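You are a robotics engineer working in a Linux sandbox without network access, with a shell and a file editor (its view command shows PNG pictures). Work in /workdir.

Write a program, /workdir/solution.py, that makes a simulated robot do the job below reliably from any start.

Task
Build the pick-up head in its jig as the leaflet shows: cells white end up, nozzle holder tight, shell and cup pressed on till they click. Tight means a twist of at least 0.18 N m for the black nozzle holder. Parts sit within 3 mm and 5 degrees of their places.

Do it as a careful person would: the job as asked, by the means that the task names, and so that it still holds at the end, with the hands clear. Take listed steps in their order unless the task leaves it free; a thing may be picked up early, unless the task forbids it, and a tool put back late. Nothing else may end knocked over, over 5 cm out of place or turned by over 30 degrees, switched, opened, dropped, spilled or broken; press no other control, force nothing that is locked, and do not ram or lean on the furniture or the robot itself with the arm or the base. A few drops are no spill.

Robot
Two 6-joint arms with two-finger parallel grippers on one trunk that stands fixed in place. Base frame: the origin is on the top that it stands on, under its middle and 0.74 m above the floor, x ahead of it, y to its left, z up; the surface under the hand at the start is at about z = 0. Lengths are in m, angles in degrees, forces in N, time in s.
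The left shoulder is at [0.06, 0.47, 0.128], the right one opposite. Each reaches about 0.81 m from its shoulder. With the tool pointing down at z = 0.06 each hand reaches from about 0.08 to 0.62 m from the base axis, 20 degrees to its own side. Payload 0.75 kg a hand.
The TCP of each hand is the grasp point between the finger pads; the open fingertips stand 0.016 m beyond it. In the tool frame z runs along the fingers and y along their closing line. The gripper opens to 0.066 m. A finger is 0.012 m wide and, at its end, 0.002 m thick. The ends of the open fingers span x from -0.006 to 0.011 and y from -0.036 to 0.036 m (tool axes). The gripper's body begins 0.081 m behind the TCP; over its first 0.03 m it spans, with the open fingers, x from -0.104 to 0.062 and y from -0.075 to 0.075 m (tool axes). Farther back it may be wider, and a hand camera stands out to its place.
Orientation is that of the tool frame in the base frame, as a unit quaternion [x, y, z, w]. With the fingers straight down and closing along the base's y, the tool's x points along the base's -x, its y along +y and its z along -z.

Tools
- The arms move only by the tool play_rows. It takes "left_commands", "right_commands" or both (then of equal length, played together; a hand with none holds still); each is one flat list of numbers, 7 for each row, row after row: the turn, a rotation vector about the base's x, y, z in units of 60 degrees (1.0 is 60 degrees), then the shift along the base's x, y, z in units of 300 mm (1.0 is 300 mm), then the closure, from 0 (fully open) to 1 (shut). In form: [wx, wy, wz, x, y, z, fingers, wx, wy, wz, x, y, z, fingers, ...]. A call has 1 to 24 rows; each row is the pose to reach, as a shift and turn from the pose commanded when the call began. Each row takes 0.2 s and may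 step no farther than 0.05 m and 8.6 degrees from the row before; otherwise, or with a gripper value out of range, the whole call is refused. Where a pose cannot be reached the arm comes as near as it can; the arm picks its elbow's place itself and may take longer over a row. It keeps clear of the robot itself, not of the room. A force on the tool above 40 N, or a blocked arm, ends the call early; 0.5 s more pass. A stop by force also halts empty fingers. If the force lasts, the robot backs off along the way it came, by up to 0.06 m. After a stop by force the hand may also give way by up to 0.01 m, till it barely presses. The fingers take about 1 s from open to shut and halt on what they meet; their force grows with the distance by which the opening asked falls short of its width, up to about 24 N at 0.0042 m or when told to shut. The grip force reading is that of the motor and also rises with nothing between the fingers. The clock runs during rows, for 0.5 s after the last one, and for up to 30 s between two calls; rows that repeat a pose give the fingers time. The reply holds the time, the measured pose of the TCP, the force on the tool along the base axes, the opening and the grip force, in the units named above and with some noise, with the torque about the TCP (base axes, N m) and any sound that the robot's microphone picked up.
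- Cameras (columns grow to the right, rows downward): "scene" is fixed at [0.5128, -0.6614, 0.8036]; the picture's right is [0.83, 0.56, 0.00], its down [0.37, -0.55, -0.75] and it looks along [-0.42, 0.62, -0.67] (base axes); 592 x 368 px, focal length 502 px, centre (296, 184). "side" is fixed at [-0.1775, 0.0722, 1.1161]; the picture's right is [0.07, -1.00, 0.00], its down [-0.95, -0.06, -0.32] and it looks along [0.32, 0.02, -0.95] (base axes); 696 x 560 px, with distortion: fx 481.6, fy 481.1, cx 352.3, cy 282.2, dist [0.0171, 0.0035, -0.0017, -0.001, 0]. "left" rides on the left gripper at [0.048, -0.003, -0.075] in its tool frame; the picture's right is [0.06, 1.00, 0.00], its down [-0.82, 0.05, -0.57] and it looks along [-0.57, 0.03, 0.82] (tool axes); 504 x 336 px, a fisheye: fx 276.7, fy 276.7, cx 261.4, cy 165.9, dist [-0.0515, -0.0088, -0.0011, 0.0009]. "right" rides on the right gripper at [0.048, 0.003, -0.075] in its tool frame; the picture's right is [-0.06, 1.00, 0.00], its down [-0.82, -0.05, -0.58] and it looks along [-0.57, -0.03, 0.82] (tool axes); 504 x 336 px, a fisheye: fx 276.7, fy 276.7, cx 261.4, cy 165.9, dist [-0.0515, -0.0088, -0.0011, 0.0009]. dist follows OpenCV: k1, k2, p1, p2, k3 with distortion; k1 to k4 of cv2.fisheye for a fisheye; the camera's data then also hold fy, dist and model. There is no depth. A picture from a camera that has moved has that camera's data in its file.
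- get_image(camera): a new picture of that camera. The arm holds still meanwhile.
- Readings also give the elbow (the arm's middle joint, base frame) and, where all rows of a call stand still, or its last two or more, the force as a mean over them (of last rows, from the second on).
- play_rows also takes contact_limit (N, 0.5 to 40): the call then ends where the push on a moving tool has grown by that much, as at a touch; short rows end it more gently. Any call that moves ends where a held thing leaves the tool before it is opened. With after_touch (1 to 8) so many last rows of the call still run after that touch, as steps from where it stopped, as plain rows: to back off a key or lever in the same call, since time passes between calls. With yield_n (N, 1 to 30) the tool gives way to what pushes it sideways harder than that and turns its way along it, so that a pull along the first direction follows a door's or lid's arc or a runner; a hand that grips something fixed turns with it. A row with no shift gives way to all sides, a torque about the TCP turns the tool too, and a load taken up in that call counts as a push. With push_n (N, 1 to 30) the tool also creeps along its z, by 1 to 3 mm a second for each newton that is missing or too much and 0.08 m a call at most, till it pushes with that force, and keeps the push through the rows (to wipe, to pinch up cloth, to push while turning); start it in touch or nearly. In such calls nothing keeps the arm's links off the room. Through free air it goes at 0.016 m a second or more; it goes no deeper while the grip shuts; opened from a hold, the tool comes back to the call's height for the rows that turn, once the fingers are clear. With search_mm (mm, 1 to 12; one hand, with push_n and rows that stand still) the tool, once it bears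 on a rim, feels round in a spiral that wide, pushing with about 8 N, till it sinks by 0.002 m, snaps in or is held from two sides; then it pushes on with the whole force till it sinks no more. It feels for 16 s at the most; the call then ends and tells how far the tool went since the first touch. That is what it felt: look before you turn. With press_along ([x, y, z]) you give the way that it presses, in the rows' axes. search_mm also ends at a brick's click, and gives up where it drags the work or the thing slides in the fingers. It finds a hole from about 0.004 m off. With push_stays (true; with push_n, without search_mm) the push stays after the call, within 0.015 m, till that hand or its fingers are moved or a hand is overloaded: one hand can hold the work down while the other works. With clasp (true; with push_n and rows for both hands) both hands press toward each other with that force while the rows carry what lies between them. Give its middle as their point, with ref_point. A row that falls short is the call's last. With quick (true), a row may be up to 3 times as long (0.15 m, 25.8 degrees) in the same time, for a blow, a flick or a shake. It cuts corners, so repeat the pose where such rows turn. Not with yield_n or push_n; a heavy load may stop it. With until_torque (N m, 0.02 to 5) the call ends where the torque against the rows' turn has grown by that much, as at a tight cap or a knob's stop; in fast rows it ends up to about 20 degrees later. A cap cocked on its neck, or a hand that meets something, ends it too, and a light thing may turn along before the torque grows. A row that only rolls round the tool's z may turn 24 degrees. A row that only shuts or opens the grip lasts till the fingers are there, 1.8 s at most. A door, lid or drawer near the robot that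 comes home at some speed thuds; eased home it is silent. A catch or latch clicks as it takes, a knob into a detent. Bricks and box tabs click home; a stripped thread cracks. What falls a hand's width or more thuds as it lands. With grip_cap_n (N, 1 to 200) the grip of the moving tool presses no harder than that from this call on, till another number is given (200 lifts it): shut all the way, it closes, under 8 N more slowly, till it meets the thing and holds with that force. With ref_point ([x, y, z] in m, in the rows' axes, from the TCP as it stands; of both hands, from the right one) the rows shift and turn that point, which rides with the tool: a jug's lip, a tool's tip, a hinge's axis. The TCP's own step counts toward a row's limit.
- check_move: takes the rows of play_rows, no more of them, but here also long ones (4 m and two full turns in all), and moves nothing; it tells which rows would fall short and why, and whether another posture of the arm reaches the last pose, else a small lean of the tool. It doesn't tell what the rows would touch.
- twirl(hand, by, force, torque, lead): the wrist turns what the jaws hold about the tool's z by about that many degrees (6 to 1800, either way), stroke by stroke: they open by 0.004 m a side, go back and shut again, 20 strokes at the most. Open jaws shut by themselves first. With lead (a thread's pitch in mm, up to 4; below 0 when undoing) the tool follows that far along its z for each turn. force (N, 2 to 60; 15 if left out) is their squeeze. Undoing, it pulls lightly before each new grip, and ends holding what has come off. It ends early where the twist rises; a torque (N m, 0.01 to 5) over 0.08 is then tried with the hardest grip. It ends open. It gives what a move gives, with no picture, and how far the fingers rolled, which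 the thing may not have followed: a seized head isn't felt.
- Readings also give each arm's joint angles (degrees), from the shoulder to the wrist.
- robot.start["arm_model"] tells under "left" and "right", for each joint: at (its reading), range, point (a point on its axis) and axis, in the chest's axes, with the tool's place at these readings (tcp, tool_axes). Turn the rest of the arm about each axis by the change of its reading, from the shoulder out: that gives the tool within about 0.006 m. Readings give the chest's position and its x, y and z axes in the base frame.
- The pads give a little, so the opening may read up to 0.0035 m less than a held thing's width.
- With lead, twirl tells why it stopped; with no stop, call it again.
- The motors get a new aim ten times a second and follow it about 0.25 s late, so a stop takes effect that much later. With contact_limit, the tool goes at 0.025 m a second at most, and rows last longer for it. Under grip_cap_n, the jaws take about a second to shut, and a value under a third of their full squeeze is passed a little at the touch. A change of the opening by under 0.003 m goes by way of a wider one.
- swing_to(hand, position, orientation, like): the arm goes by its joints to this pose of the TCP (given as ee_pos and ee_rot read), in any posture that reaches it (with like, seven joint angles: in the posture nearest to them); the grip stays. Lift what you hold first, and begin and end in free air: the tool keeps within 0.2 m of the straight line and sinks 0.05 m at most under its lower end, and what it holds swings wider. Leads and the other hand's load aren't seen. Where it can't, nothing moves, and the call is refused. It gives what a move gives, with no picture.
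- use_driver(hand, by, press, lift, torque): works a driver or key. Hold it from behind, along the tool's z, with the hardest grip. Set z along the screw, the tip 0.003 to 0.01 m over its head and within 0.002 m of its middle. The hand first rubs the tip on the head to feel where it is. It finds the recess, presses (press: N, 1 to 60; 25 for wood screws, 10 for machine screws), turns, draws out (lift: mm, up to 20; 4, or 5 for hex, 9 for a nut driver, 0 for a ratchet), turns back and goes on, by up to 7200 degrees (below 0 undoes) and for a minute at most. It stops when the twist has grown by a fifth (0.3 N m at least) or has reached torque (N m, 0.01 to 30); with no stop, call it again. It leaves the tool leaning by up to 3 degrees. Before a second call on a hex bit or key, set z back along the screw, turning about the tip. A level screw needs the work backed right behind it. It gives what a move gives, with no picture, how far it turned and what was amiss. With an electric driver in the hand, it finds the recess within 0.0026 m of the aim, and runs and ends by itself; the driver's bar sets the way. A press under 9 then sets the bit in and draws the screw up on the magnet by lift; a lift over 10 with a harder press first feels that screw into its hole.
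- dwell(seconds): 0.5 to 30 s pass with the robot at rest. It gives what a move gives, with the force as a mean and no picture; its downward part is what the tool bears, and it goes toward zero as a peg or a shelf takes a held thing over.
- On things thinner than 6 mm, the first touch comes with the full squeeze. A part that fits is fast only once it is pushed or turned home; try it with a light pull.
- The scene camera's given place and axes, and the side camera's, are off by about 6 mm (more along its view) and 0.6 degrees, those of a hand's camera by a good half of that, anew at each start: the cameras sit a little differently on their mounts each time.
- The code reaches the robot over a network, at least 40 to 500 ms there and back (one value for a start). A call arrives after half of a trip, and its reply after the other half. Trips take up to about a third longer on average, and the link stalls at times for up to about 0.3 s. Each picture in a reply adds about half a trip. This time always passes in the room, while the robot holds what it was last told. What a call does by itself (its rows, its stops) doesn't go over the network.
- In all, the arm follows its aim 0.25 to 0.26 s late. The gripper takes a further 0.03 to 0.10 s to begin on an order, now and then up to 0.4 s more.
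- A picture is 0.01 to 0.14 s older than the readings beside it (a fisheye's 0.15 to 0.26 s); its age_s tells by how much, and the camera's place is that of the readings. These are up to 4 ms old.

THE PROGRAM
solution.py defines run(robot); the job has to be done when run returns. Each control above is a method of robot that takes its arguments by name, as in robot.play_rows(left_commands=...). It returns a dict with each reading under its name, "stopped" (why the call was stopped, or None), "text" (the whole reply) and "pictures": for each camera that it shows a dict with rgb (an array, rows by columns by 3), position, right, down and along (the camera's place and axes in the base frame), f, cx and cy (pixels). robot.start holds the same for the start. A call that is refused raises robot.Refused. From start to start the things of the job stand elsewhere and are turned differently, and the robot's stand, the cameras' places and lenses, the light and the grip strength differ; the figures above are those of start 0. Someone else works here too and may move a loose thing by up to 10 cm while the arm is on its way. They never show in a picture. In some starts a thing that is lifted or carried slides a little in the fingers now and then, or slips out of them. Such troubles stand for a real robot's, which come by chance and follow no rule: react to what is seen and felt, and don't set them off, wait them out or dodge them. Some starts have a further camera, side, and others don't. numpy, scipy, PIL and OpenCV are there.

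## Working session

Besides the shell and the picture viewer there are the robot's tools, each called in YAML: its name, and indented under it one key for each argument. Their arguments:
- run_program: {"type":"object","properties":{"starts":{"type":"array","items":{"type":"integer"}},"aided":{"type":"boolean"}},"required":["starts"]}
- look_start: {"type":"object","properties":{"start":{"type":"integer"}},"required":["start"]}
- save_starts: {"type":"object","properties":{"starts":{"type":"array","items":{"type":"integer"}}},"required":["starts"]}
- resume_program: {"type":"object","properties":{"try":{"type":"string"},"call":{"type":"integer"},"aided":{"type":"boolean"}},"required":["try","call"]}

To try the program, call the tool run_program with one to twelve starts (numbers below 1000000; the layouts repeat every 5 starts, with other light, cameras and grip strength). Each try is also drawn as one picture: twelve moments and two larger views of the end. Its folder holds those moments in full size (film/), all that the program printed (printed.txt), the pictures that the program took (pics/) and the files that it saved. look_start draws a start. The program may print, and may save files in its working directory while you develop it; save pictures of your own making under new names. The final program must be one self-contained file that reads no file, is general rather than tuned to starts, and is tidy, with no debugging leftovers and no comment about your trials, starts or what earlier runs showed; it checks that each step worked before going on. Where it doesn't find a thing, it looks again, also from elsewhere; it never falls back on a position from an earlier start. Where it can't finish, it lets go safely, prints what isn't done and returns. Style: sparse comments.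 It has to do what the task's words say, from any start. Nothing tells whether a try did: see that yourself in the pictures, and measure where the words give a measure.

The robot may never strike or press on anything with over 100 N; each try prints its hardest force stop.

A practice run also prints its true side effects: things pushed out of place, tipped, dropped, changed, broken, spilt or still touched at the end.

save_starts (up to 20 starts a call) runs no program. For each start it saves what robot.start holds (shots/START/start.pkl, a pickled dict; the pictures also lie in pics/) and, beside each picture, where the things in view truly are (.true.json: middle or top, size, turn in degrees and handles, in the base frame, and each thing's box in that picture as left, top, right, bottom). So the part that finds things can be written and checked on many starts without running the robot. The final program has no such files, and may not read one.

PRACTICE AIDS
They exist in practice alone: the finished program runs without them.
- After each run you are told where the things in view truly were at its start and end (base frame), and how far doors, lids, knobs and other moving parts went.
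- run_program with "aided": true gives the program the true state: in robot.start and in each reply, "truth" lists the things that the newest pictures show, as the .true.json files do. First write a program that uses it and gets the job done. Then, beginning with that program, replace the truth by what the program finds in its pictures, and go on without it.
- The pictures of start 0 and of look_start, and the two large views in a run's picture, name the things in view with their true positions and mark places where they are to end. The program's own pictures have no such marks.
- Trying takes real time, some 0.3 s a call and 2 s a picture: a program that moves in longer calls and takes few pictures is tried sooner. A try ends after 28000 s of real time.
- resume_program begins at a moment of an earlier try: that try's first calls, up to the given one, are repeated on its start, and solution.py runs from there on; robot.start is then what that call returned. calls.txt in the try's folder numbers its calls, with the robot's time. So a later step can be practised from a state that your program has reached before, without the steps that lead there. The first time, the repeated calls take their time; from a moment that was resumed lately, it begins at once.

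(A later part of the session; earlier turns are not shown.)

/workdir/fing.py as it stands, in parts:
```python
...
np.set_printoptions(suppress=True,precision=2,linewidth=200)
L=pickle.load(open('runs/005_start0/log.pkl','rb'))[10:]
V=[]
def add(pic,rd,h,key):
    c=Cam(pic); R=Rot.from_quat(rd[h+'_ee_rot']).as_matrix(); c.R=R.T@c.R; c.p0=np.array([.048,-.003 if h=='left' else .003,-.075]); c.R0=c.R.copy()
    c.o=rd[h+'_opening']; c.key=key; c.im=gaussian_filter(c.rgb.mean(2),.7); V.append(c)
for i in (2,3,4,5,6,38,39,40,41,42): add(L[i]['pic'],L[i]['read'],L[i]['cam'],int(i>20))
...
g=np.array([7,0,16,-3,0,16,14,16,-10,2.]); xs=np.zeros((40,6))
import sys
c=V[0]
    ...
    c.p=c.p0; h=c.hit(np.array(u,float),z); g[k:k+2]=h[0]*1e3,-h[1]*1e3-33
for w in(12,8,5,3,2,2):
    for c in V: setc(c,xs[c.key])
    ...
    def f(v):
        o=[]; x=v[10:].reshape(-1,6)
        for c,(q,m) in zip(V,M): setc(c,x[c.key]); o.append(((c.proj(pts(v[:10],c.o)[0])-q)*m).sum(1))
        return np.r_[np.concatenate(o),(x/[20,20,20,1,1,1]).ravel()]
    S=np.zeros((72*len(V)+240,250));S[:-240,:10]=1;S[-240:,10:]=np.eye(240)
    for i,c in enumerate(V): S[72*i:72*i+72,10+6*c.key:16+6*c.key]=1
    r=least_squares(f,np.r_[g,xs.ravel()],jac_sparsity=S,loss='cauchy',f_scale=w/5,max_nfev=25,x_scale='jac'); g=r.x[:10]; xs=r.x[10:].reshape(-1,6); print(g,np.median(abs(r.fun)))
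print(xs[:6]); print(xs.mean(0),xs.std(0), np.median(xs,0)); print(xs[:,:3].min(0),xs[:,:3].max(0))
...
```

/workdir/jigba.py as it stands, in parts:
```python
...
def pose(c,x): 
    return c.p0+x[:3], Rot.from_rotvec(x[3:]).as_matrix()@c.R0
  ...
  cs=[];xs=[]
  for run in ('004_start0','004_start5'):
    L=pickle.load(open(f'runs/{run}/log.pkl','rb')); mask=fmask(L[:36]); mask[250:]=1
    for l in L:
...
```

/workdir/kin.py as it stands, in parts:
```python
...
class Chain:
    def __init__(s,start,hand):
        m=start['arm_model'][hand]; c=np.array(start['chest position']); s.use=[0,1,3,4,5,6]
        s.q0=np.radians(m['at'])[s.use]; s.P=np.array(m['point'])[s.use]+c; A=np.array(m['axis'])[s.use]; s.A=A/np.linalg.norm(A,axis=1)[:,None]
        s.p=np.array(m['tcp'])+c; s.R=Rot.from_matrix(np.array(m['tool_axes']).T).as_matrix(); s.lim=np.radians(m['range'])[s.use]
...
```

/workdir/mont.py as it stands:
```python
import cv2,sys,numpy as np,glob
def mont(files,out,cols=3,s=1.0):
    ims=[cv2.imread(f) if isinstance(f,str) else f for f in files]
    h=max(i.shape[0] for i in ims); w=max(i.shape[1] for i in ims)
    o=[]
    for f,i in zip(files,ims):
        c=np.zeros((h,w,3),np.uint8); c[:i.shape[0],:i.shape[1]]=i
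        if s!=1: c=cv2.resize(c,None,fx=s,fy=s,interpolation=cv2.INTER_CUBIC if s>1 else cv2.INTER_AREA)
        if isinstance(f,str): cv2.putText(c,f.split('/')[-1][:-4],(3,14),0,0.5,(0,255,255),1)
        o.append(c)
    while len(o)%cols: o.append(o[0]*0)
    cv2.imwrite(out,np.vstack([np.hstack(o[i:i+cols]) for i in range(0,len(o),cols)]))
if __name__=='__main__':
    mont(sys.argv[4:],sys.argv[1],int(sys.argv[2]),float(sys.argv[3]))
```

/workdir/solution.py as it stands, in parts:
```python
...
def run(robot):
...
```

View /workdir/v/a.png

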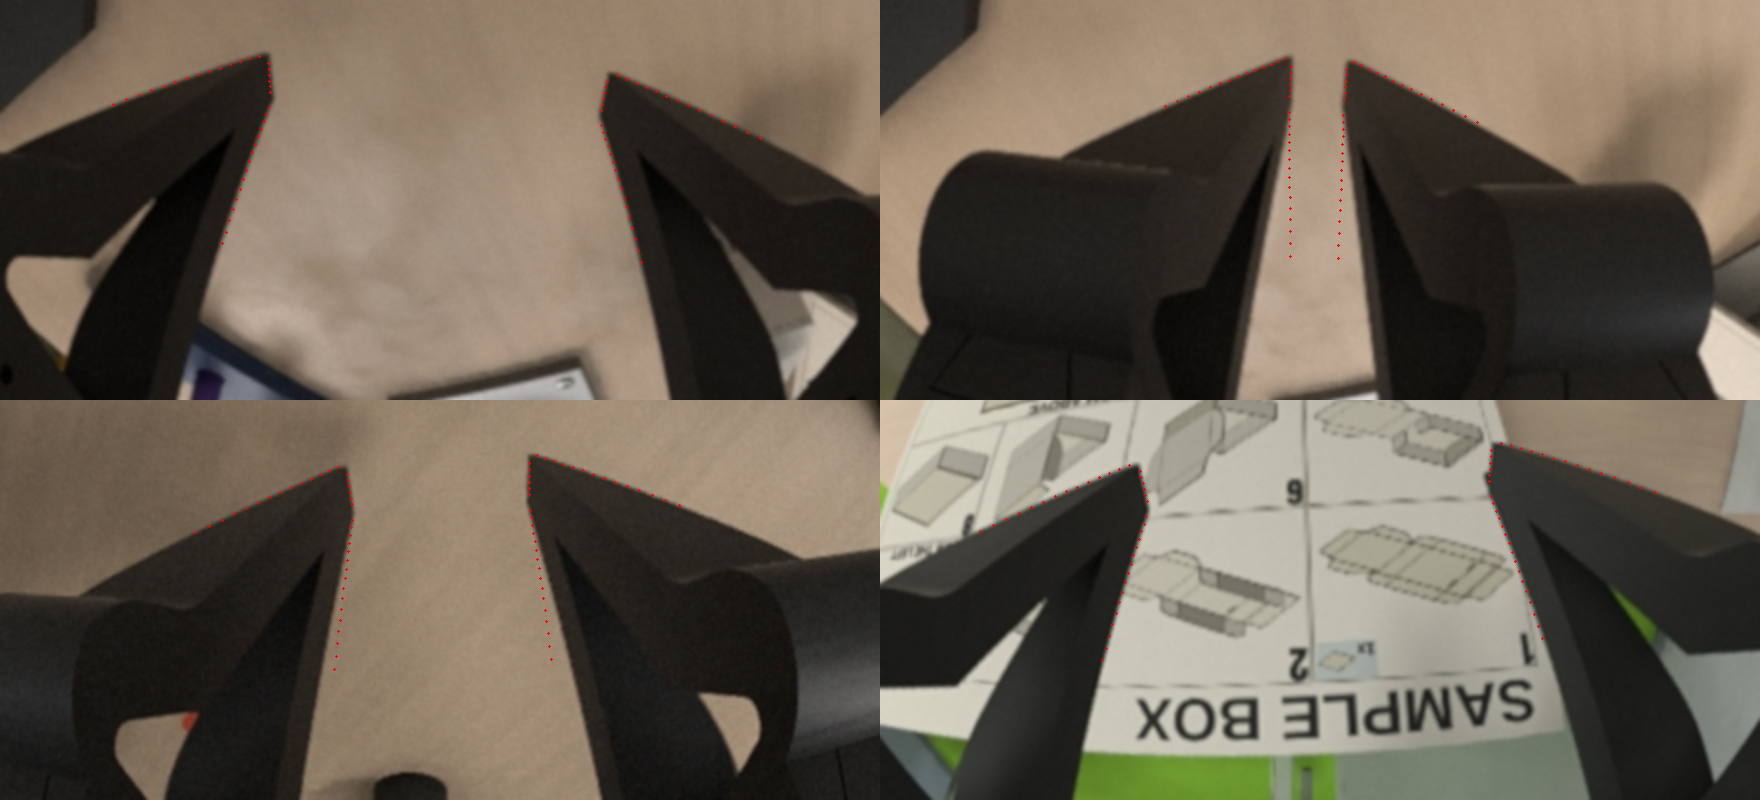

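```bash
cd /workdir; python3 - <<'E'
s=open('fing.py').read()
s=s.replace("for w in(12,8,5,3,2,2):","g=np.array([7.7,.3,16.4,-2.9,.4,16.4,16.5,20,-20,5.5]); xs[0,:3]=1,.5,-4.2\nfor w in(12,8,5,3,2,2):")
s=s.replace("jac_sparsity=S,loss='cauchy',f_scale=w/5,max_nfev=25,x_scale='jac')","jac=lambda v: approx_derivative(f,v,sparsity=S,method='2-point',abs_step=1e-4).toarray(),loss='cauchy',f_scale=w/5,max_nfev=12)")
s=s.replace("import sys","from scipy.optimize._numdiff import approx_derivative")
s=s.replace("[20,20,20,1,1,1]","[6,6,6,.6,.6,.6]")
open('fing.py','w').write(s)
E
time python3 fing.py
```

```text
A [ 6.3   1.72 21.79] C [-3.29  0.95 20.65] D [-25.06   7.46 -49.98]
sh [ 24.24  26.08 -40.71] [ 20.82  28.72 -51.59] [ 18.36  23.14 -32.95]
[  9.22   0.11  16.96  -1.16   0.08  15.39  18.29  21.06 -20.76   5.37] 0.31511136608493506
[  9.24   0.29  16.84  -0.64  -0.1   15.85  18.6   20.95 -20.93   5.58] 0.20512868678357898
[  9.58   0.2   16.45  -0.43  -0.1   15.84  18.52  21.6  -21.     5.66] 0.15809734610326814
[  9.66   0.19  16.47  -0.35  -0.1   15.81  18.62  21.51 -20.98   5.69] 0.15629717095574358
[  9.65   0.18  16.76  -0.34  -0.11  16.09  18.69  21.61 -21.09   5.71] 0.154993735913523
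[  9.66   0.18  16.77  -0.36  -0.1   16.1   18.71  21.58 -21.02   5.69] 0.1544175134746201
[[ 3.14  1.26 -3.85  0.01 -0.33  0.01]
 [ 0.7   0.4  -0.62 -0.14 -0.02  0.06]
 [ 1.99 -3.96  0.43 -0.31 -0.   -0.17]
 [ 1.03  2.03 -0.88 -0.01  0.24 -0.49]
 [-0.97  2.92  1.58 -0.63 -0.34 -0.1 ]
 [-3.49  1.94  6.32 -0.04 -0.21  0.05]]
[-0.12  0.3   0.26 -0.12 -0.01 -0.01] [2.61 1.87 4.06 0.3  0.15 0.34] [ 0.22  0.49 -0.59 -0.15 -0.   -0.02]
[-4.49 -4.12 -8.99] [5.74 4.35 9.47]
real	0m20.520s
user	0m32.673s
sys	0m0.291s
```

```bash
cd /workdir; mkdir -p src; cat > src/a_geom.py <<'E'
"""Builds the pick-up head: cells, pump, shell, filter, seal ring, nozzle holder and cup.

The parts are tracked as solid models in the hand cameras. Every picture refines a map of the
parts and a model of how far each hand truly is from its readings.
"""
import cv2
import numpy as np
from scipy.spatial.transform import Rotation

MM = 0.001
DEG = np.pi / 180
UP = np.array([0.0, 0.0, 1.0])


def skew(v):
    return np.array([[0, -v[2], v[1]], [v[2], 0, -v[0]], [-v[1], v[0], 0]])


def rot(w):
    angle = np.linalg.norm(w)
    if angle < 1e-12:
        return np.eye(3)
    k = skew(np.asarray(w) / angle)
    return np.eye(3) + np.sin(angle) * k + (1 - np.cos(angle)) * k @ k


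def rotvec(R):
    return Rotation.from_matrix(R).as_rotvec()


def unit(v):
    return v / (np.linalg.norm(v, axis=-1, keepdims=True) + 1e-12)


def wrap(angle, period=2 * np.pi):
    return (angle + period / 2) % period - period / 2


def frame(p=(0, 0, 0), R=np.eye(3)):
    T = np.eye(4)
    T[:3, :3], T[:3, 3] = R, p
    return T


def inv(T):
    return frame(-T[:3, :3].T @ T[:3, 3], T[:3, :3].T)


def apply(T, X):
    return np.asarray(X) @ T[:3, :3].T + T[:3, 3]


def nudged(T, d):
    """T shifted by d[:3] and turned about its own origin by d[3:], in the outer axes."""
    return frame(T[:3, 3] + d[:3], rot(d[3:]) @ T[:3, :3])


def gap(A, B):
    """The nudge that takes B to A."""
    return np.r_[A[:3, 3] - B[:3, 3], rotvec(A[:3, :3] @ B[:3, :3].T)]


def lever(r):
    """Maps a nudge to the nudge that it gives a point r away."""
    M = np.eye(6)
    M[:3, 3:] = -skew(r)
    return M


def standing(x, y, yaw=0.0, z=0.0):
    return frame([x, y, z], rot(UP * yaw))


def heading(T):
    return np.arctan2(T[1, 0], T[0, 0])


E
cat > src/b_shapes.py <<'E'
# Colours under the light that gives the table its colour here.
COLOURS = dict(table=(165, 138, 115), steel=(112, 109, 105), grey=(122, 119, 116), blue=(40, 60, 96),
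               hole=(14, 13, 13), white=(178, 171, 165), purple=(78, 38, 118), black=(36, 34, 31),
               yellow=(172, 147, 52), green=(45, 115, 60), red=(140, 47, 30), brass=(150, 108, 28),
               navy=(26, 36, 56), bore=(50, 46, 42))
MATERIALS = list(COLOURS)


def tone(rgb):
    """Log brightness and two log colour ratios."""
    v = np.log(np.asarray(rgb, np.float32) + 10)
    return np.stack([v.mean(-1), v[..., 0] - v[..., 1], v[..., 2] - v[..., 1]], -1)


TONES = tone(list(COLOURS.values()))
SPREADS = np.c_[np.full(len(TONES), 0.4), np.repeat(0.06 + 0.17 * np.hypot(*TONES[:, 1:].T)[:, None], 2, 1)]
SPREADS[[MATERIALS.index(m) for m in ("steel", "bore")], 0] = 0.6
SPREADS[[MATERIALS.index(m) for m in ("hole", "black", "bore")], 1:] = 0.12


class Solid:
    """An upright prism or cone with a rounded rectangle for its section; sizes are given in mm."""

    def __init__(self, material, z0, z1, r, r_top=None, half=(0, 0), at=(0, 0)):
        self.material = MATERIALS.index(material)
        self.z0, self.z1, self.r = z0 * MM, z1 * MM, r * MM
        self.slope = 0.0 if r_top is None else (r_top - r) / (z1 - z0)
        self.half, self.at = np.array(half) * MM, np.array(at) * MM
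        self.flat = z1 - z0 < 0.3
        a = np.linspace(0, 2 * np.pi, 24 if r else 4, endpoint=False)
        n = np.c_[np.cos(a), np.sin(a)]
        self.normals = np.vstack([np.c_[n, np.full(len(n), -self.slope)], UP, -UP])
        self.limits = np.r_[n @ self.at + abs(n) @ self.half + self.r - self.slope * self.z0, self.z1, -self.z0]
        self.middle = np.r_[self.at, (self.z0 + self.z1) / 2]
        self.reach = np.hypot(np.hypot(*self.half) + max(self.r, self.radius(self.z1)), (self.z1 - self.z0) / 2)

    def radius(self, z):
        return self.r + self.slope * (z - self.z0)

    def cast(self, eye, rays):
        """Distance along each ray to this solid, and whether it meets an end face."""
        depth, on_end = np.full(len(rays), np.inf), np.zeros(len(rays), bool)
        to = self.middle - eye
        near = np.flatnonzero(to @ to - (rays @ to) ** 2 < self.reach ** 2 * 1.05)
        if len(near):
            rate = rays[near] @ self.normals.T
            t = (self.limits - self.normals @ eye) / np.where(abs(rate) < 1e-9, 1e-9, rate)
            enter, leave = np.where(rate < -1e-9, t, -np.inf), np.where(rate < -1e-9, np.inf, t).min(1)
            first = enter.max(1)
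            depth[near] = np.where((first < leave) & (first > 0), first, np.inf)
            on_end[near] = enter.argmax(1) >= len(self.normals) - 2
        return depth, on_end

    def edges(self, eye, step):
        """Points and tangents along the rims and along the outline seen from the eye."""
        signs = np.array([[1, 1], [-1, 1], [-1, -1], [1, -1]])
        spine, normal = [], []
        arcs = int(self.radius(self.middle[2]) * np.pi / 2 / step + 0.7)
        for k in range(4):
            a, b = signs[k - 1] * self.half, signs[k] * self.half
            count = int(np.linalg.norm(b - a) / step)
            spine += [a + (b - a) * ((np.arange(count) + 0.5) / max(count, 1))[:, None], np.tile(b, (arcs, 1))]
            normal += [np.full(count, k), k + (np.arange(arcs) + 0.5) / max(arcs, 1)]
        spine, a = np.vstack(spine) + self.at, np.concatenate(normal) * np.pi / 2
        n = np.c_[np.cos(a), np.sin(a)]
        rims = (self.z1,) if self.flat else (self.z1, self.z0)
        points = [np.c_[spine + n * self.radius(z), np.full(len(n), z)] for z in rims]
        tangents = [np.c_[-n[:, 1], n[:, 0], 0 * a]] * len(rims)
        count = int((self.z1 - self.z0) / step)
        if count:
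            a = (np.arange(180) + 0.5) * 2 * DEG
            n = np.c_[np.cos(a), np.sin(a)]
            spine = self.at + np.sign(n) * self.half
            facing = ((eye[:2] - spine) * n).sum(1) > self.radius(eye[2])
            z = self.z0 + (self.z1 - self.z0) * (np.arange(count) + 0.5) / count
            for i in np.flatnonzero(facing != np.roll(facing, 1)):
                points.append(np.c_[spine[i] + n[i] * self.radius(z)[:, None], z])
                tangents.append(np.tile(unit(np.r_[n[i] * self.slope, 1]), (count, 1)))
        return np.vstack(points), np.vstack(tangents)


E
cat > src/c_view.py <<'E'
class View:
    """One picture, its lens, and the camera's pose as read."""

    def __init__(self, picture, balance=None):
        self.rgb = picture["rgb"]
        axes = np.array([picture["right"], picture["down"], picture["along"]], float).T
        self.read = frame(picture["position"], Rotation.from_matrix(axes).as_matrix())
        self.pose = self.read
        self.focal = np.array([picture["f"], picture.get("fy", picture["f"])])
        self.centre = np.array([picture["cx"], picture["cy"]])
        self.k = np.r_[picture.get("dist", []), np.zeros(5)]
        self.fisheye = picture.get("model") == "fisheye"
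        self.smooth = cv2.GaussianBlur(self.rgb.astype(np.float32), (0, 0), 0.7)
        self.clear = np.zeros(self.rgb.shape[:2], np.uint8)
        self.clear[3:-3, 3:-3] = 1
        if self.fisheye:
            rows, cols = np.indices(self.clear.shape)
            self.clear[np.hypot(cols - self.centre[0], rows - self.centre[1]) > 0.93 * self.focal[0]] = 0
        self.tones = tone(self.smooth)
        self.cast = self.table_cast() if balance is None else balance
        self.tones = self.tones - self.cast.astype(np.float32)

    def table_cast(self):
        """How the table's tone in this picture differs from the usual one."""
        off = self.tones[::4, ::4][self.clear[::4, ::4] > 0] - TONES[0]
        cast = np.zeros(3)
        for width in (0.2, 0.12, 0.07, 0.05):
            near = (np.hypot(*(off - cast)[:, 1:].T) < width) & (abs(off[:, 0]) < 0.6)
            if near.sum() > 50:
                cast = np.median(off[near], 0)
        return cast

    def pixels(self, X):
        """Pixels of points given in the camera's axes."""
        k = self.k
        if self.fisheye:
            r = np.hypot(X[..., 0], X[..., 1]) + 1e-12
            t = np.minimum(np.arctan2(r, X[..., 2]), 1.4)
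            s = t * t
            bent = t * (1 + s * (k[0] + s * (k[1] + s * (k[2] + s * k[3]))))
            return X[..., :2] * (bent / r)[..., None] * self.focal + self.centre
        x, y = np.moveaxis(X[..., :2] / np.maximum(X[..., 2:], 1e-3), -1, 0)
        s = np.minimum(x * x + y * y, 2)
        g = 1 + s * (k[0] + s * (k[1] + s * k[4]))
        bent = [x * g + 2 * k[2] * x * y + k[3] * (s + 2 * x * x), y * g + k[2] * (s + 2 * y * y) + 2 * k[3] * x * y]
        return np.stack(bent, -1) * self.focal + self.centre

    def project(self, X):
        return self.pixels(apply(inv(self.pose), X))

    def rays(self, uv):
        aim = (np.asarray(uv, float) - self.centre) / self.focal
        m = aim
        for _ in range(6):
            t = np.linalg.norm(m, axis=-1, keepdims=True) + 1e-12
            X = np.concatenate([m * np.sin(t) / t, np.cos(t)] if self.fisheye else [m, np.ones_like(t)], -1)
            m = m + aim - (self.pixels(X) - self.centre) / self.focal
        return unit(X) @ self.pose[:3, :3].T

    def ground(self, uv, z):
        ray, eye = self.rays(uv), self.pose[:3, 3]
        return eye + ray * ((z - eye[2]) / np.minimum(ray[..., 2], -1e-3))[..., None]

    @staticmethod
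    def sample(image, uv, mode=cv2.INTER_LINEAR):
        if not uv.size:
            return np.zeros(uv.shape[:-1] + image.shape[2:], image.dtype)
        grid = np.clip(uv, -9, 9999).astype(np.float32).reshape(-1, uv.shape[-2], 2)
        return cv2.remap(image, grid, None, mode).reshape(uv.shape[:-1] + image.shape[2:])

    def sees(self, uv):
        return self.sample(self.clear, uv, cv2.INTER_NEAREST) > 0

    def normals(self, X, tangents):
        uv = self.project(X)
        t = unit(self.project(X + 1e-4 * tangents) - uv)
        return uv, np.stack([-t[..., 1], t[..., 0]], -1)


def likeness(tones, material):
    return np.exp(-0.5 * (((tones - TONES[material]) / SPREADS[material]) ** 2).sum(-1))


def contrast(tones, inner, outer):
    """From 1 where the tones are those of the inner material to -1 where they are the outer one's."""
    a, b = likeness(tones, inner), likeness(tones, outer)
    return (a - b) / (a + b + 0.01)


class Edges:
    """The visible edges of some bodies, with the materials that lie on their two sides."""

    def __init__(self, view, bodies, others=(), spacing=3.0):
        eye = view.pose[:3, 3]
        solids = [(b, s) for b in list(bodies) + list(others) for s in b.solids]
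        local, tangents, owner, source = [], [], [], []
        for i, (body, solid) in enumerate(solids[:sum(len(b.solids) for b in bodies)]):
            e = apply(inv(body.pose), eye)
            X, t = solid.edges(e, spacing * np.linalg.norm(solid.middle - e) / view.focal[0])
            local.append(X), tangents.append(t)
            owner.append(np.full(len(X), bodies.index(body))), source.append(np.full(len(X), i))
        self.view, self.bodies = view, bodies
        self.local, self.tangents = np.vstack(local), np.vstack(tangents)
        self.owner, self.source = np.concatenate(owner), np.concatenate(source)
        self.inner = self.outer = self.source
        self.keep(view.sees(view.project(self.world()[0])))
        X, t = self.world()
        uv, n = view.normals(X, t)
        rays = view.rays(np.vstack([uv - 1.8 * n, uv + 1.8 * n, uv]))
        depth, hit, on_end = np.full(len(rays), np.inf), np.full(len(rays), -1), np.zeros(len(rays), bool)
        for i, (body, solid) in enumerate(solids):
            d, end = solid.cast(apply(inv(body.pose), eye), rays @ body.pose[:3, :3])
            nearer = d < depth
            depth[nearer], hit[nearer], on_end[nearer] = d[nearer], i, end[nearer]
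        depth, hit, on_end = (a.reshape(3, -1) for a in (depth, hit, on_end))
        self.inner, self.outer = np.array([s.material for _, s in solids] + [0])[hit[:2]]
        own = hit[:2] == self.source
        ahead = np.linalg.norm(X - eye, axis=1) - depth
        crease = (self.inner == self.outer) & own.all(0) & (on_end[0] != on_end[1])
        crease &= self.inner == MATERIALS.index("white")
        distinct = (((TONES[self.inner] - TONES[self.outer]) / SPREADS[self.inner]) ** 2).sum(1) > 2
        self.keep(own.any(0) & (ahead[2] < 2 * MM) & (own | (ahead[:2] < 4 * MM)).all(0) & (distinct | crease))

    def keep(self, mask):
        for name in ("local", "tangents", "owner", "source", "inner", "outer"):
            setattr(self, name, getattr(self, name)[mask])

    def world(self):
        T = np.array([b.pose for b in self.bodies])[self.owner]
        return (np.einsum("nij,nj->ni", T[:, :3, :3], self.local) + T[:, :3, 3],
                np.einsum("nij,nj->ni", T[:, :3, :3], self.tangents))

    def agreement(self, X, tangents, side=2.0):
        """How well the picture shows these edges when they lie at X, for any number of guesses."""
        view = self.view
        uv, n = view.normals(X, tangents)
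        a, b = (contrast(view.sample(view.tones, uv + s * n), self.inner, self.outer) for s in (-side, side))
        seen = view.sees(uv) & (self.inner != self.outer)
        return ((a - b) / 2 * seen).sum(-1) / np.maximum(seen.sum(-1), 0.5 * (self.inner != self.outer).sum() + 3)

    def measure(self, width):
        """The best matching edge in the picture within width pixels: place, normal and weight."""
        view = self.view
        uv, n = view.normals(*self.world())
        s = np.arange(-width - 2, width + 2.01, 0.5)
        line = uv[:, None] + s[:, None] * n[:, None]
        rgb, tones = view.sample(view.smooth, line), view.sample(view.tones, line)
        inner, outer = self.inner[:, None], self.outer[:, None]
        side, same = contrast(tones, inner, outer), likeness(tones, inner) ** 0.3
        match = np.where(inner == outer, 0.6 * same[:, :-8] * same[:, 8:], (side[:, :-8] - side[:, 8:]) / 2)
        slope = np.linalg.norm(rgb[:, 2:] - rgb[:, :-2], axis=-1)
        a, b, c = slope[:, 2:-4], slope[:, 3:-3], slope[:, 4:-2]
        s, clear = s[4:-4], view.sees(line)
        merit = match.clip(0) * b / (b + 7) * (b >= a) * (b > c) * clear[:, :-8] * clear[:, 8:]
        pick = np.arange(len(uv)), (merit * np.exp(-0.5 * (s / width) ** 2)).argmax(1)
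        a, b, c = a[pick], b[pick], c[pick]
        offset = s[pick[1]] + (0.25 * (a - c) / np.minimum(a - 2 * b + c, -1e-6)).clip(-0.25, 0.25)
        return uv + offset[:, None] * n, n, np.where(merit[pick] > 0.12, merit[pick], 0)


E
cat > ba.py <<'E'
import pickle,sys
exec(''.join(open(f'src/{n}.py').read() for n in('a_geom','b_shapes','c_view')))
from mont import mont
np.set_printoptions(suppress=True,precision=2,linewidth=200)
G=dict(px=48,py=55.5,pz=8,bi=23.6,bo=31.6,bl=17,bz=16,t=20,tz=27,sz=21,cx=9.5,cy=9.6,cr=7.2,ux=-9.5,ur=8,
 rx=90,ry=20,rz=13,cellr=7,band=42,cellz=50,pr=8,pz1=24,pr2=7.3,pz2=48,fr=6.8,fz=24,
 sx=30,sy=25,ssz=4,postr=10,postz=16,gr=18,gi=13,gz0=12,gz1=17,
 hw=23,hc=5,hz=58,nr=12,nz=70,nb=7.5,kr=16.3,kz=21,k1=9.5,k2=7,kz2=43,kb=3,kz3=51,ur0=6.5,uz1=12,ur1=8,uz2=18)
def shapes(g):
    S=Solid
    class g_: pass
    a=g_(); a.__dict__.update(g)
    m=(a.bi+a.bo)/2; h=(a.bo-a.bi)/2
    return dict(
     jig=[S('steel',0,a.pz,0,half=(a.px,a.py))]+[S('blue',a.pz,a.bz,0,half=(h,a.bl),at=(s*m,0)) for s in(-1,1)]+[S('blue',a.pz,a.bz,0,half=(a.bl,h),at=(0,s*m)) for s in(-1,1)],
     plate=[S('grey',8,a.sz,a.hc,half=(23-a.hc,)*2),S('grey',a.sz,a.tz,0,half=(a.t,a.t))]+[S('hole',a.tz,a.tz+.05,r,at=p) for r,p in((a.cr,(a.cx,a.cy)),(a.cr,(a.cx,-a.cy)),(a.ur,(a.ux,0)))],
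     rack=[S('blue',0,a.rz,0,half=(a.rx,a.ry))],
     cell=[S('purple',9,a.band,a.cellr),S('white',a.band,a.cellz,a.cellr)],
     pump=[S('navy',9,a.pz1,a.pr),S('black',a.pz1,a.pz2,a.pr2)],
     filter=[S('yellow',9,a.fz,a.fr)],
     rest=[S('blue',0,a.ssz,0,half=(a.sx,a.sy)),S('blue',a.ssz,a.gz0,14)],
     ring=[S('green',a.gz0,a.gz1,a.gr),S('navy',a.gz1,a.gz1+.05,a.gi)],
     shell=[S('white',0,a.hz,a.hc,half=(a.hw-a.hc,)*2),S('white',a.hz,a.nz,a.nr),S('bore',a.nz,a.nz+.05,a.nb)],
     holder=[S('black',0,a.kz,a.kr),S('black',a.kz,a.kz2,a.k1,a.k2),S('brass',a.kz2,a.kz3,a.kb)],
     cup=[S('red',0,a.uz1,a.ur0),S('red',a.uz1,a.uz2,a.ur0,a.ur1)])
class B:
    def __init__(s,kind,x,y,yaw,z=0): s.kind=kind; s.x0=np.array([x,y,yaw*DEG]); s.x=s.x0.copy(); s.z=z; s.set()
    def set(s): s.pose=standing(*s.x,s.z)
bodies=[B('jig',.14,.09,0),B('plate',.14,.09,0),B('rack',.031,.19,103),B('cell',.015,.256,0,.004),B('cell',.026,.212,0,.004),B('pump',.036,.168,0,.004),B('filter',.046,.124,0,.004),B('rest',.171,-.023,82),B('ring',.171,-.023,0),B('holder',.117,-.131,0),B('cup',.211,-.146,0),B('shell',.164,.212,-95),B('shell',.252,.197,-98)]
def setg(g):
    S=shapes(g)
    for b in bodies: b.solids=S[b.kind]
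FING=np.array([[9.7,.2,16.8],[-.4,-.1,16.1],[-27,7,-55],[-30,60,-60],[24,40,-52],[27,25,-38],[18.7,21.6,-30]])*MM
def maskf(v,read,h,off):
    Tt=frame(read[h+'_ee_pos'],Rotation.from_quat(read[h+'_ee_rot']).as_matrix()); Tc=inv(Tt)@v.read; Tc[:3,3]=np.array([48,-3 if h=='left' else 3,-75])*MM+off*MM
    m=np.zeros_like(v.clear)
    for s in(-1,1):
        P=(FING+[0,read[h+'_opening']/2,0])*[1,s,1]; P=(P[:,None]+(np.roll(P,-1,0)-P)[:,None]*np.linspace(0,1,6)[:,None]).reshape(-1,3)
        uv=v.pixels(apply(inv(Tc),P)); cv2.fillPoly(m,[np.round(uv).astype(np.int32)],1)
    m[300:]=1; m[170:,:100]=1; m[170:,420:]=1
    v.clear[cv2.dilate(m,np.ones((7,7)))>0]=0
def draw(v,E,w=2,s=2):
    im=cv2.resize(v.rgb[:,:,::-1],None,fx=s,fy=s,interpolation=cv2.INTER_CUBIC); q,n,wt=E.measure(w); uv=v.project(E.world()[0]); r=abs(((uv-q)*n).sum(1))
    for p,a,b in zip(uv,wt,r): cv2.circle(im,tuple(np.round((p+.5)*s-.5).astype(int)),1,(0,0,255) if a==0 else (0,255,0) if b<.7 else (0,255,255),-1)
    return im
def jac(v,X,n):
    uv=v.project(X); g=np.stack([((v.project(X+1e-5*e)-uv)*n).sum(1)/1e-5 for e in np.eye(3)],1); return uv,g
def fit1(v,bs,ws=(8,5,3,2)):
    for w in ws:
        E=Edges(v,bs); q,n,wt=E.measure(w); X=E.world()[0]
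        for it in range(3):
            uv,g=jac(v,X,n); r=((q-uv)*n).sum(1); J=-np.c_[g,np.cross(X-v.pose[:3,3],g)]; W=wt/(1+(r/(w/4))**2)
            Pi=np.diag(1/np.r_[[.01]*3,[.03]*3]**2)
            v.pose=nudged(v.pose,np.linalg.solve(J.T@(J*W[:,None])+Pi,J.T@(W*r)))
    return (wt>0).mean(),np.median(abs(r[wt>0]))
if __name__=='__main__':
  setg(G); V=[]
  for run in('004_start0','004_start5','005_start0'):
    for i,l in enumerate(pickle.load(open(f'runs/{run}/log.pkl','rb'))):
        if run[2]=='5' and (12<=i<19 or i>=48): continue
        v=View(l['pic']); h=l['cam']; v.h=h; v.run=run; v.rd=l['read']; v.i=i
        maskf(v,l['read'],h,np.array([3.1,1.3,-3.9]) if h=='left' and run[-1]=='0' else np.array([.7,.4,-.6]) if h=='right' else np.array([2,-1,0]))
        v.bs=bodies[:11]+[bodies[12] if run[2]=='5' and i>=12 else bodies[11]]
        best=None
        for d in ([[-9,-7,6,-1.2,2.8,4]] if h=='left' else [[0,0,0,a,b,c] for a in(-2,0,2) for b in(-2,0,2) for c in(-4,0,4)]):
            v.pose=T0=nudged(v.read,np.array(d)*([MM]*3+[DEG]*3))
            E=Edges(v,v.bs,spacing=8); X,t=E.world(); g=np.arange(-15,16,2.5)*MM; D=np.array([[a,b,0] for a in g for b in g])
            sc=E.agreement(X[None]+D[:,None],t,3); k=sc.argmax()
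            if best is None or sc[k]>best[0]: best=sc[k],nudged(T0,np.r_[-D[k],0,0,0])
        v.pose=best[1]; q=fit1(v,v.bs); V.append(v); v.q=q
  pickle.dump([(v.pose) for v in V],open('ba0.pkl','wb'))
  for v in V[::4]: print(v.run,v.i,v.h,gap(v.pose,v.read)/([MM]*3+[DEG]*3),np.array(v.q),v.cast)
  free=[k for k in G if k not in('tz','sz','postr','postz','bi','gz0')]; ng=len(free); nb=len(bodies)
  for it in range(7):
    w=[4,4,3,3,2,2,2][it]; N=ng+3*nb; H=np.zeros((N,N)); bb=np.zeros(N); back=[]; res=[]
    for v in V:
        E=Edges(v,v.bs); q,n,wt=E.measure(w); X=E.world()[0]; uv,g=jac(v,X,n); r=((q-uv)*n).sum(1); W=wt/(1+(r/(w/4))**2); res.append(abs(r[wt>0]))
        Jc=-np.c_[g,np.cross(X-v.pose[:3,3],g)]; J=np.zeros((len(r),N))
        for k,b in enumerate(v.bs):
            m=E.owner==k; j=ng+3*bodies.index(b); J[m,j:j+2]=g[m,:2]; J[m,j+2]=np.cross(X[m]-b.pose[:3,3],g[m])[:,2]
        sol=[(b,i) for b in v.bs for i in range(len(b.solids))]; S0=shapes(G) if not back else S0
        if not back: SS=[shapes({**G,k:G[k]+1e-4}) for k in free]
        for si in np.unique(E.source):
            b,i=sol[si]; m=np.flatnonzero(E.source==si); e=apply(inv(b.pose),v.pose[:3,3]); s0=S0[b.kind][i]; st=3*np.linalg.norm(s0.middle-e)/v.focal[0]; X0=s0.edges(e,st)[0]
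            idx=np.linalg.norm(E.local[m][:,None]-X0[None],axis=-1).argmin(1)
            for j,S in enumerate(SS):
                s1=S[b.kind][i]
                if np.array_equal(s1.limits,s0.limits): continue
                X1=s1.edges(e,st)[0]
                if len(X1)==len(X0): J[m,j]=((((X1-X0)[idx]/1e-4).clip(-.003,.003)@b.pose[:3,:3].T)*g[m]).sum(1)
        A=np.linalg.inv(Jc.T@(Jc*W[:,None])+np.diag(1/np.r_[[.01]*3,[.03]*3]**2)); C=Jc.T@(J*W[:,None]); c=Jc.T@(W*r)
        H+=J.T@(J*W[:,None])-C.T@A@C; bb+=J.T@(W*r)-C.T@A@c; back.append((A,C,c))
    H[:ng,:ng]+=np.eye(ng)*2
    for k,b in enumerate(bodies):
        j=ng+3*k; P=np.diag(30/np.array([.0003,.0003,.3*DEG])**2); H[j:j+3,j:j+3]+=P; bb[j:j+3]+=P@(b.x0-b.x)
    d=np.linalg.solve(H,bb)
    for j,k in enumerate(free): G[k]+=d[j]
    for k,b in enumerate(bodies): b.x=b.x+d[ng+3*k:ng+3*k+3]; b.set()
    for v,(A,C,c) in zip(V,back): v.pose=nudged(v.pose,A@(c-C@d))
    setg(G); print(np.median(np.concatenate(res)))
  print({k:round(float(x),2) for k,x in G.items()})
  for b in bodies: print(b.kind,(b.x-b.x0)/[MM,MM,DEG])
  pickle.dump([dict(run=v.run,i=v.i,h=v.h,rd=v.rd,pose=v.pose,read=v.read) for v in V],open('ba.pkl','wb'))
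  mont([draw(v,Edges(v,v.bs))[:500] for v in [V[i] for i in(2,16,112,119,127,140)]],'v/a.png',2)
E
time python3 ba.py
```

```text
004_start0 0 left [-7.96  2.23  4.82 -4.32  2.76  3.34] [0.72 0.56] [-0.04 -0.02 -0.01]
004_start0 4 left [-9.34  1.25  7.73 -4.05  2.62  3.69] [0.76 0.57] [ 0.01 -0.02 -0.01]
004_start0 8 left [-8.74  1.99  9.94 -3.74  3.03  3.1 ] [0.81 0.68] [-0.03 -0.01 -0.02]
004_start0 12 left [-5.6  -0.31 15.26 -2.87  3.95  2.93] [0.85 0.33] [-0.13 -0.01 -0.02]
004_start0 16 left [-6.8  -0.33 13.76 -3.03  3.62  2.89] [0.81 0.47] [-0.07 -0.01 -0.02]
004_start0 20 left [-8.83  2.81  2.63 -4.54  2.87  3.8 ] [0.81 0.64] [-0.05 -0.02  0.  ]
004_start0 24 left [-6.92  2.46  6.3  -3.62  3.14  3.09] [0.84 0.68] [ 0.03 -0.02 -0.01]
004_start0 28 left [-7.55  2.54  5.92 -3.76  3.1   3.54] [0.83 0.8 ] [-0.01 -0.02 -0.01]
004_start0 32 left [-9.93  1.34  4.81 -4.49  2.21  4.01] [0.81 0.67] [ 0.03 -0.02 -0.01]
004_start0 36 left [-10.26   4.09   2.68  -4.8    2.11   3.17] [0.84 0.56] [-0.1  -0.02 -0.01]
004_start0 40 left [-8.29  1.23  4.35 -4.53  2.44  3.56] [0.76 0.64] [-0.06 -0.02 -0.01]
004_start0 44 left [-7.24  1.61  3.78 -4.81  2.74  3.51] [0.81 0.68] [-0.03 -0.02 -0.01]
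004_start0 48 left [-7.81  1.11  4.8  -4.58  2.62  3.59] [0.76 0.64] [-0.05 -0.02 -0.01]
004_start5 2 left [-9.16  0.3   1.73 -4.38  2.85  3.18] [0.81 0.59] [ 0.04  0.01 -0.05]
004_start5 6 left [-6.81 -1.13  7.17 -3.34  3.94  2.89] [0.82 0.64] [ 0.02  0.02 -0.06]
004_start5 10 left [-7.4  -1.63  8.82 -3.39  4.14  3.33] [0.75 0.37] [-0.04  0.02 -0.06]
004_start5 14 left [-4.67 -3.52 11.55 -3.1   4.52  2.86] [0.84 0.44] [-0.02  0.02 -0.07]
004_start5 18 left [-8.87  3.94  2.67 -3.65  3.13  2.97] [0.82 0.47] [ 0.16  0.01 -0.04]
004_start5 22 left [-10.91   2.58   2.34  -3.77   2.72   2.93] [0.81 0.44] [ 0.15  0.01 -0.04]
004_start5 26 left [-8.74  4.1   1.28 -3.84  2.88  3.55] [0.86 0.5 ] [ 0.17  0.01 -0.03]
004_start5 30 left [-11.11  -0.89   5.27  -3.24   2.83   3.36] [0.77 0.45] [ 0.13  0.02 -0.05]
004_start5 34 left [-13.21   1.08   1.59  -3.8    2.14   2.89] [0.78 0.49] [ 0.1   0.01 -0.05]
004_start5 38 left [-9.99  0.23  2.13 -4.21  2.68  3.43] [0.84 0.54] [ 0.03  0.01 -0.04]
004_start5 42 left [-10.72  -0.34   2.87  -3.73   2.31   3.34] [0.77 0.51] [ 0.04  0.01 -0.05]
004_start5 46 left [-9.67  0.22  2.19 -4.05  2.71  3.3 ] [0.78 0.59] [ 0.11  0.01 -0.05]
005_start0 0 left [-8.87  1.73  1.52 -4.89  2.43  3.51] [0.76 0.66] [-0.08 -0.02 -0.01]
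005_start0 4 left [-8.64  1.27  7.54 -4.11  2.82  3.84] [0.78 0.54] [-0.05 -0.02 -0.01]
005_start0 8 left [-9.12  1.52  7.13 -4.14  2.65  3.73] [0.75 0.59] [-0.   -0.02 -0.01]
005_start0 19 left [-8.01  2.24  6.38 -3.92  2.    3.54] [0.85 0.53] [-0.04 -0.02 -0.01]
005_start0 23 left [-11.84   1.12   9.11  -3.74   2.75   3.37] [0.73 0.51] [-0.11 -0.02 -0.01]
005_start0 27 left [-8.41  2.2  17.5  -2.99  4.66  3.44] [0.92 0.4 ] [-0.13 -0.02 -0.02]
005_start0 31 left [-8.38 -0.39 17.16 -2.52  4.26  3.72] [0.79 0.39] [-0.05 -0.01 -0.02]
005_start0 35 right [ 2.59  0.66  2.69 -0.02  2.09 -1.67] [0.87 0.3 ] [-0.15 -0.03 -0.  ]
005_start0 39 right [ 1.51 -1.16  0.29  0.29  1.93 -1.15] [0.79 0.46] [-0.12 -0.03 -0.  ]
005_start0 43 right [-1.69  1.38 -0.28  0.16  0.71 -1.94] [0.95 0.42] [-0.12 -0.04  0.  ]
005_start0 47 right [-1.19 -1.2  -0.31 -0.14  1.03 -1.44] [0.9  0.67] [-0.19 -0.03 -0.  ]
0.7161075696195971
0.36837534605715505
0.3029486536836995
0.2929419130025269
0.28876206278101424
0.2886805310791112
0.28126210719026085
{'px': 49.37, 'py': 59.47, 'pz': 6.51, 'bi': 23.6, 'bo': 33.22, 'bl': 17.86, 'bz': 15.02, 't': 20.02, 'tz': 27.0, 'sz': 21.0, 'cx': 9.7, 'cy': 9.41, 'cr': 7.22, 'ux': -9.4, 'ur': 7.94, 'rx': 89.89, 'ry': 19.86, 'rz': 12.3, 'cellr': 7.41, 'band': 38.89, 'cellz': 48.53, 'pr': 7.64, 'pz1': 25.83, 'pr2': 7.64, 'pz2': 45.29, 'fr': 7.11, 'fz': 22.48, 'sx': 31.1, 'sy': 25.71, 'ssz': 0.57, 'postr': 10.0, 'postz': 16.0, 'gr': 18.7, 'gi': 10.87, 'gz0': 12.0, 'gz1': 13.26, 'hw': 22.87, 'hc': 4.68, 'hz': 54.94, 'nr': 10.57, 'nz': 68.65, 'nb': 7.17, 'kr': 16.14, 'kz': 20.32, 'k1': 8.62, 'k2': 7.18, 'kz2': 43.03, 'kb': 3.51, 'kz3': 47.89, 'ur0': 7.71, 'uz1': 9.66, 'ur1': 8.75, 'uz2': 16.23}
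jig [-0.06  0.12 -0.01]
plate [-0.12  0.23  0.01]
rack [-0.17  0.04  0.  ]
cell [ 0.23 -0.06  0.  ]
cell [-0.12 -0.05  0.  ]
pump [0.01 0.08 0.  ]
filter [-0.    0.03  0.  ]
rest [ 0.26 -0.38 -0.16]
ring [ 0.17 -0.    0.  ]
holder [-0.04  0.04  0.  ]
cup [-0.07  0.03  0.  ]
shell [-0.08 -0.04  0.02]
shell [-0.01 -0.04  0.  ]
real	1m30.466s
user	2m27.652s
sys	0m1.069s
```

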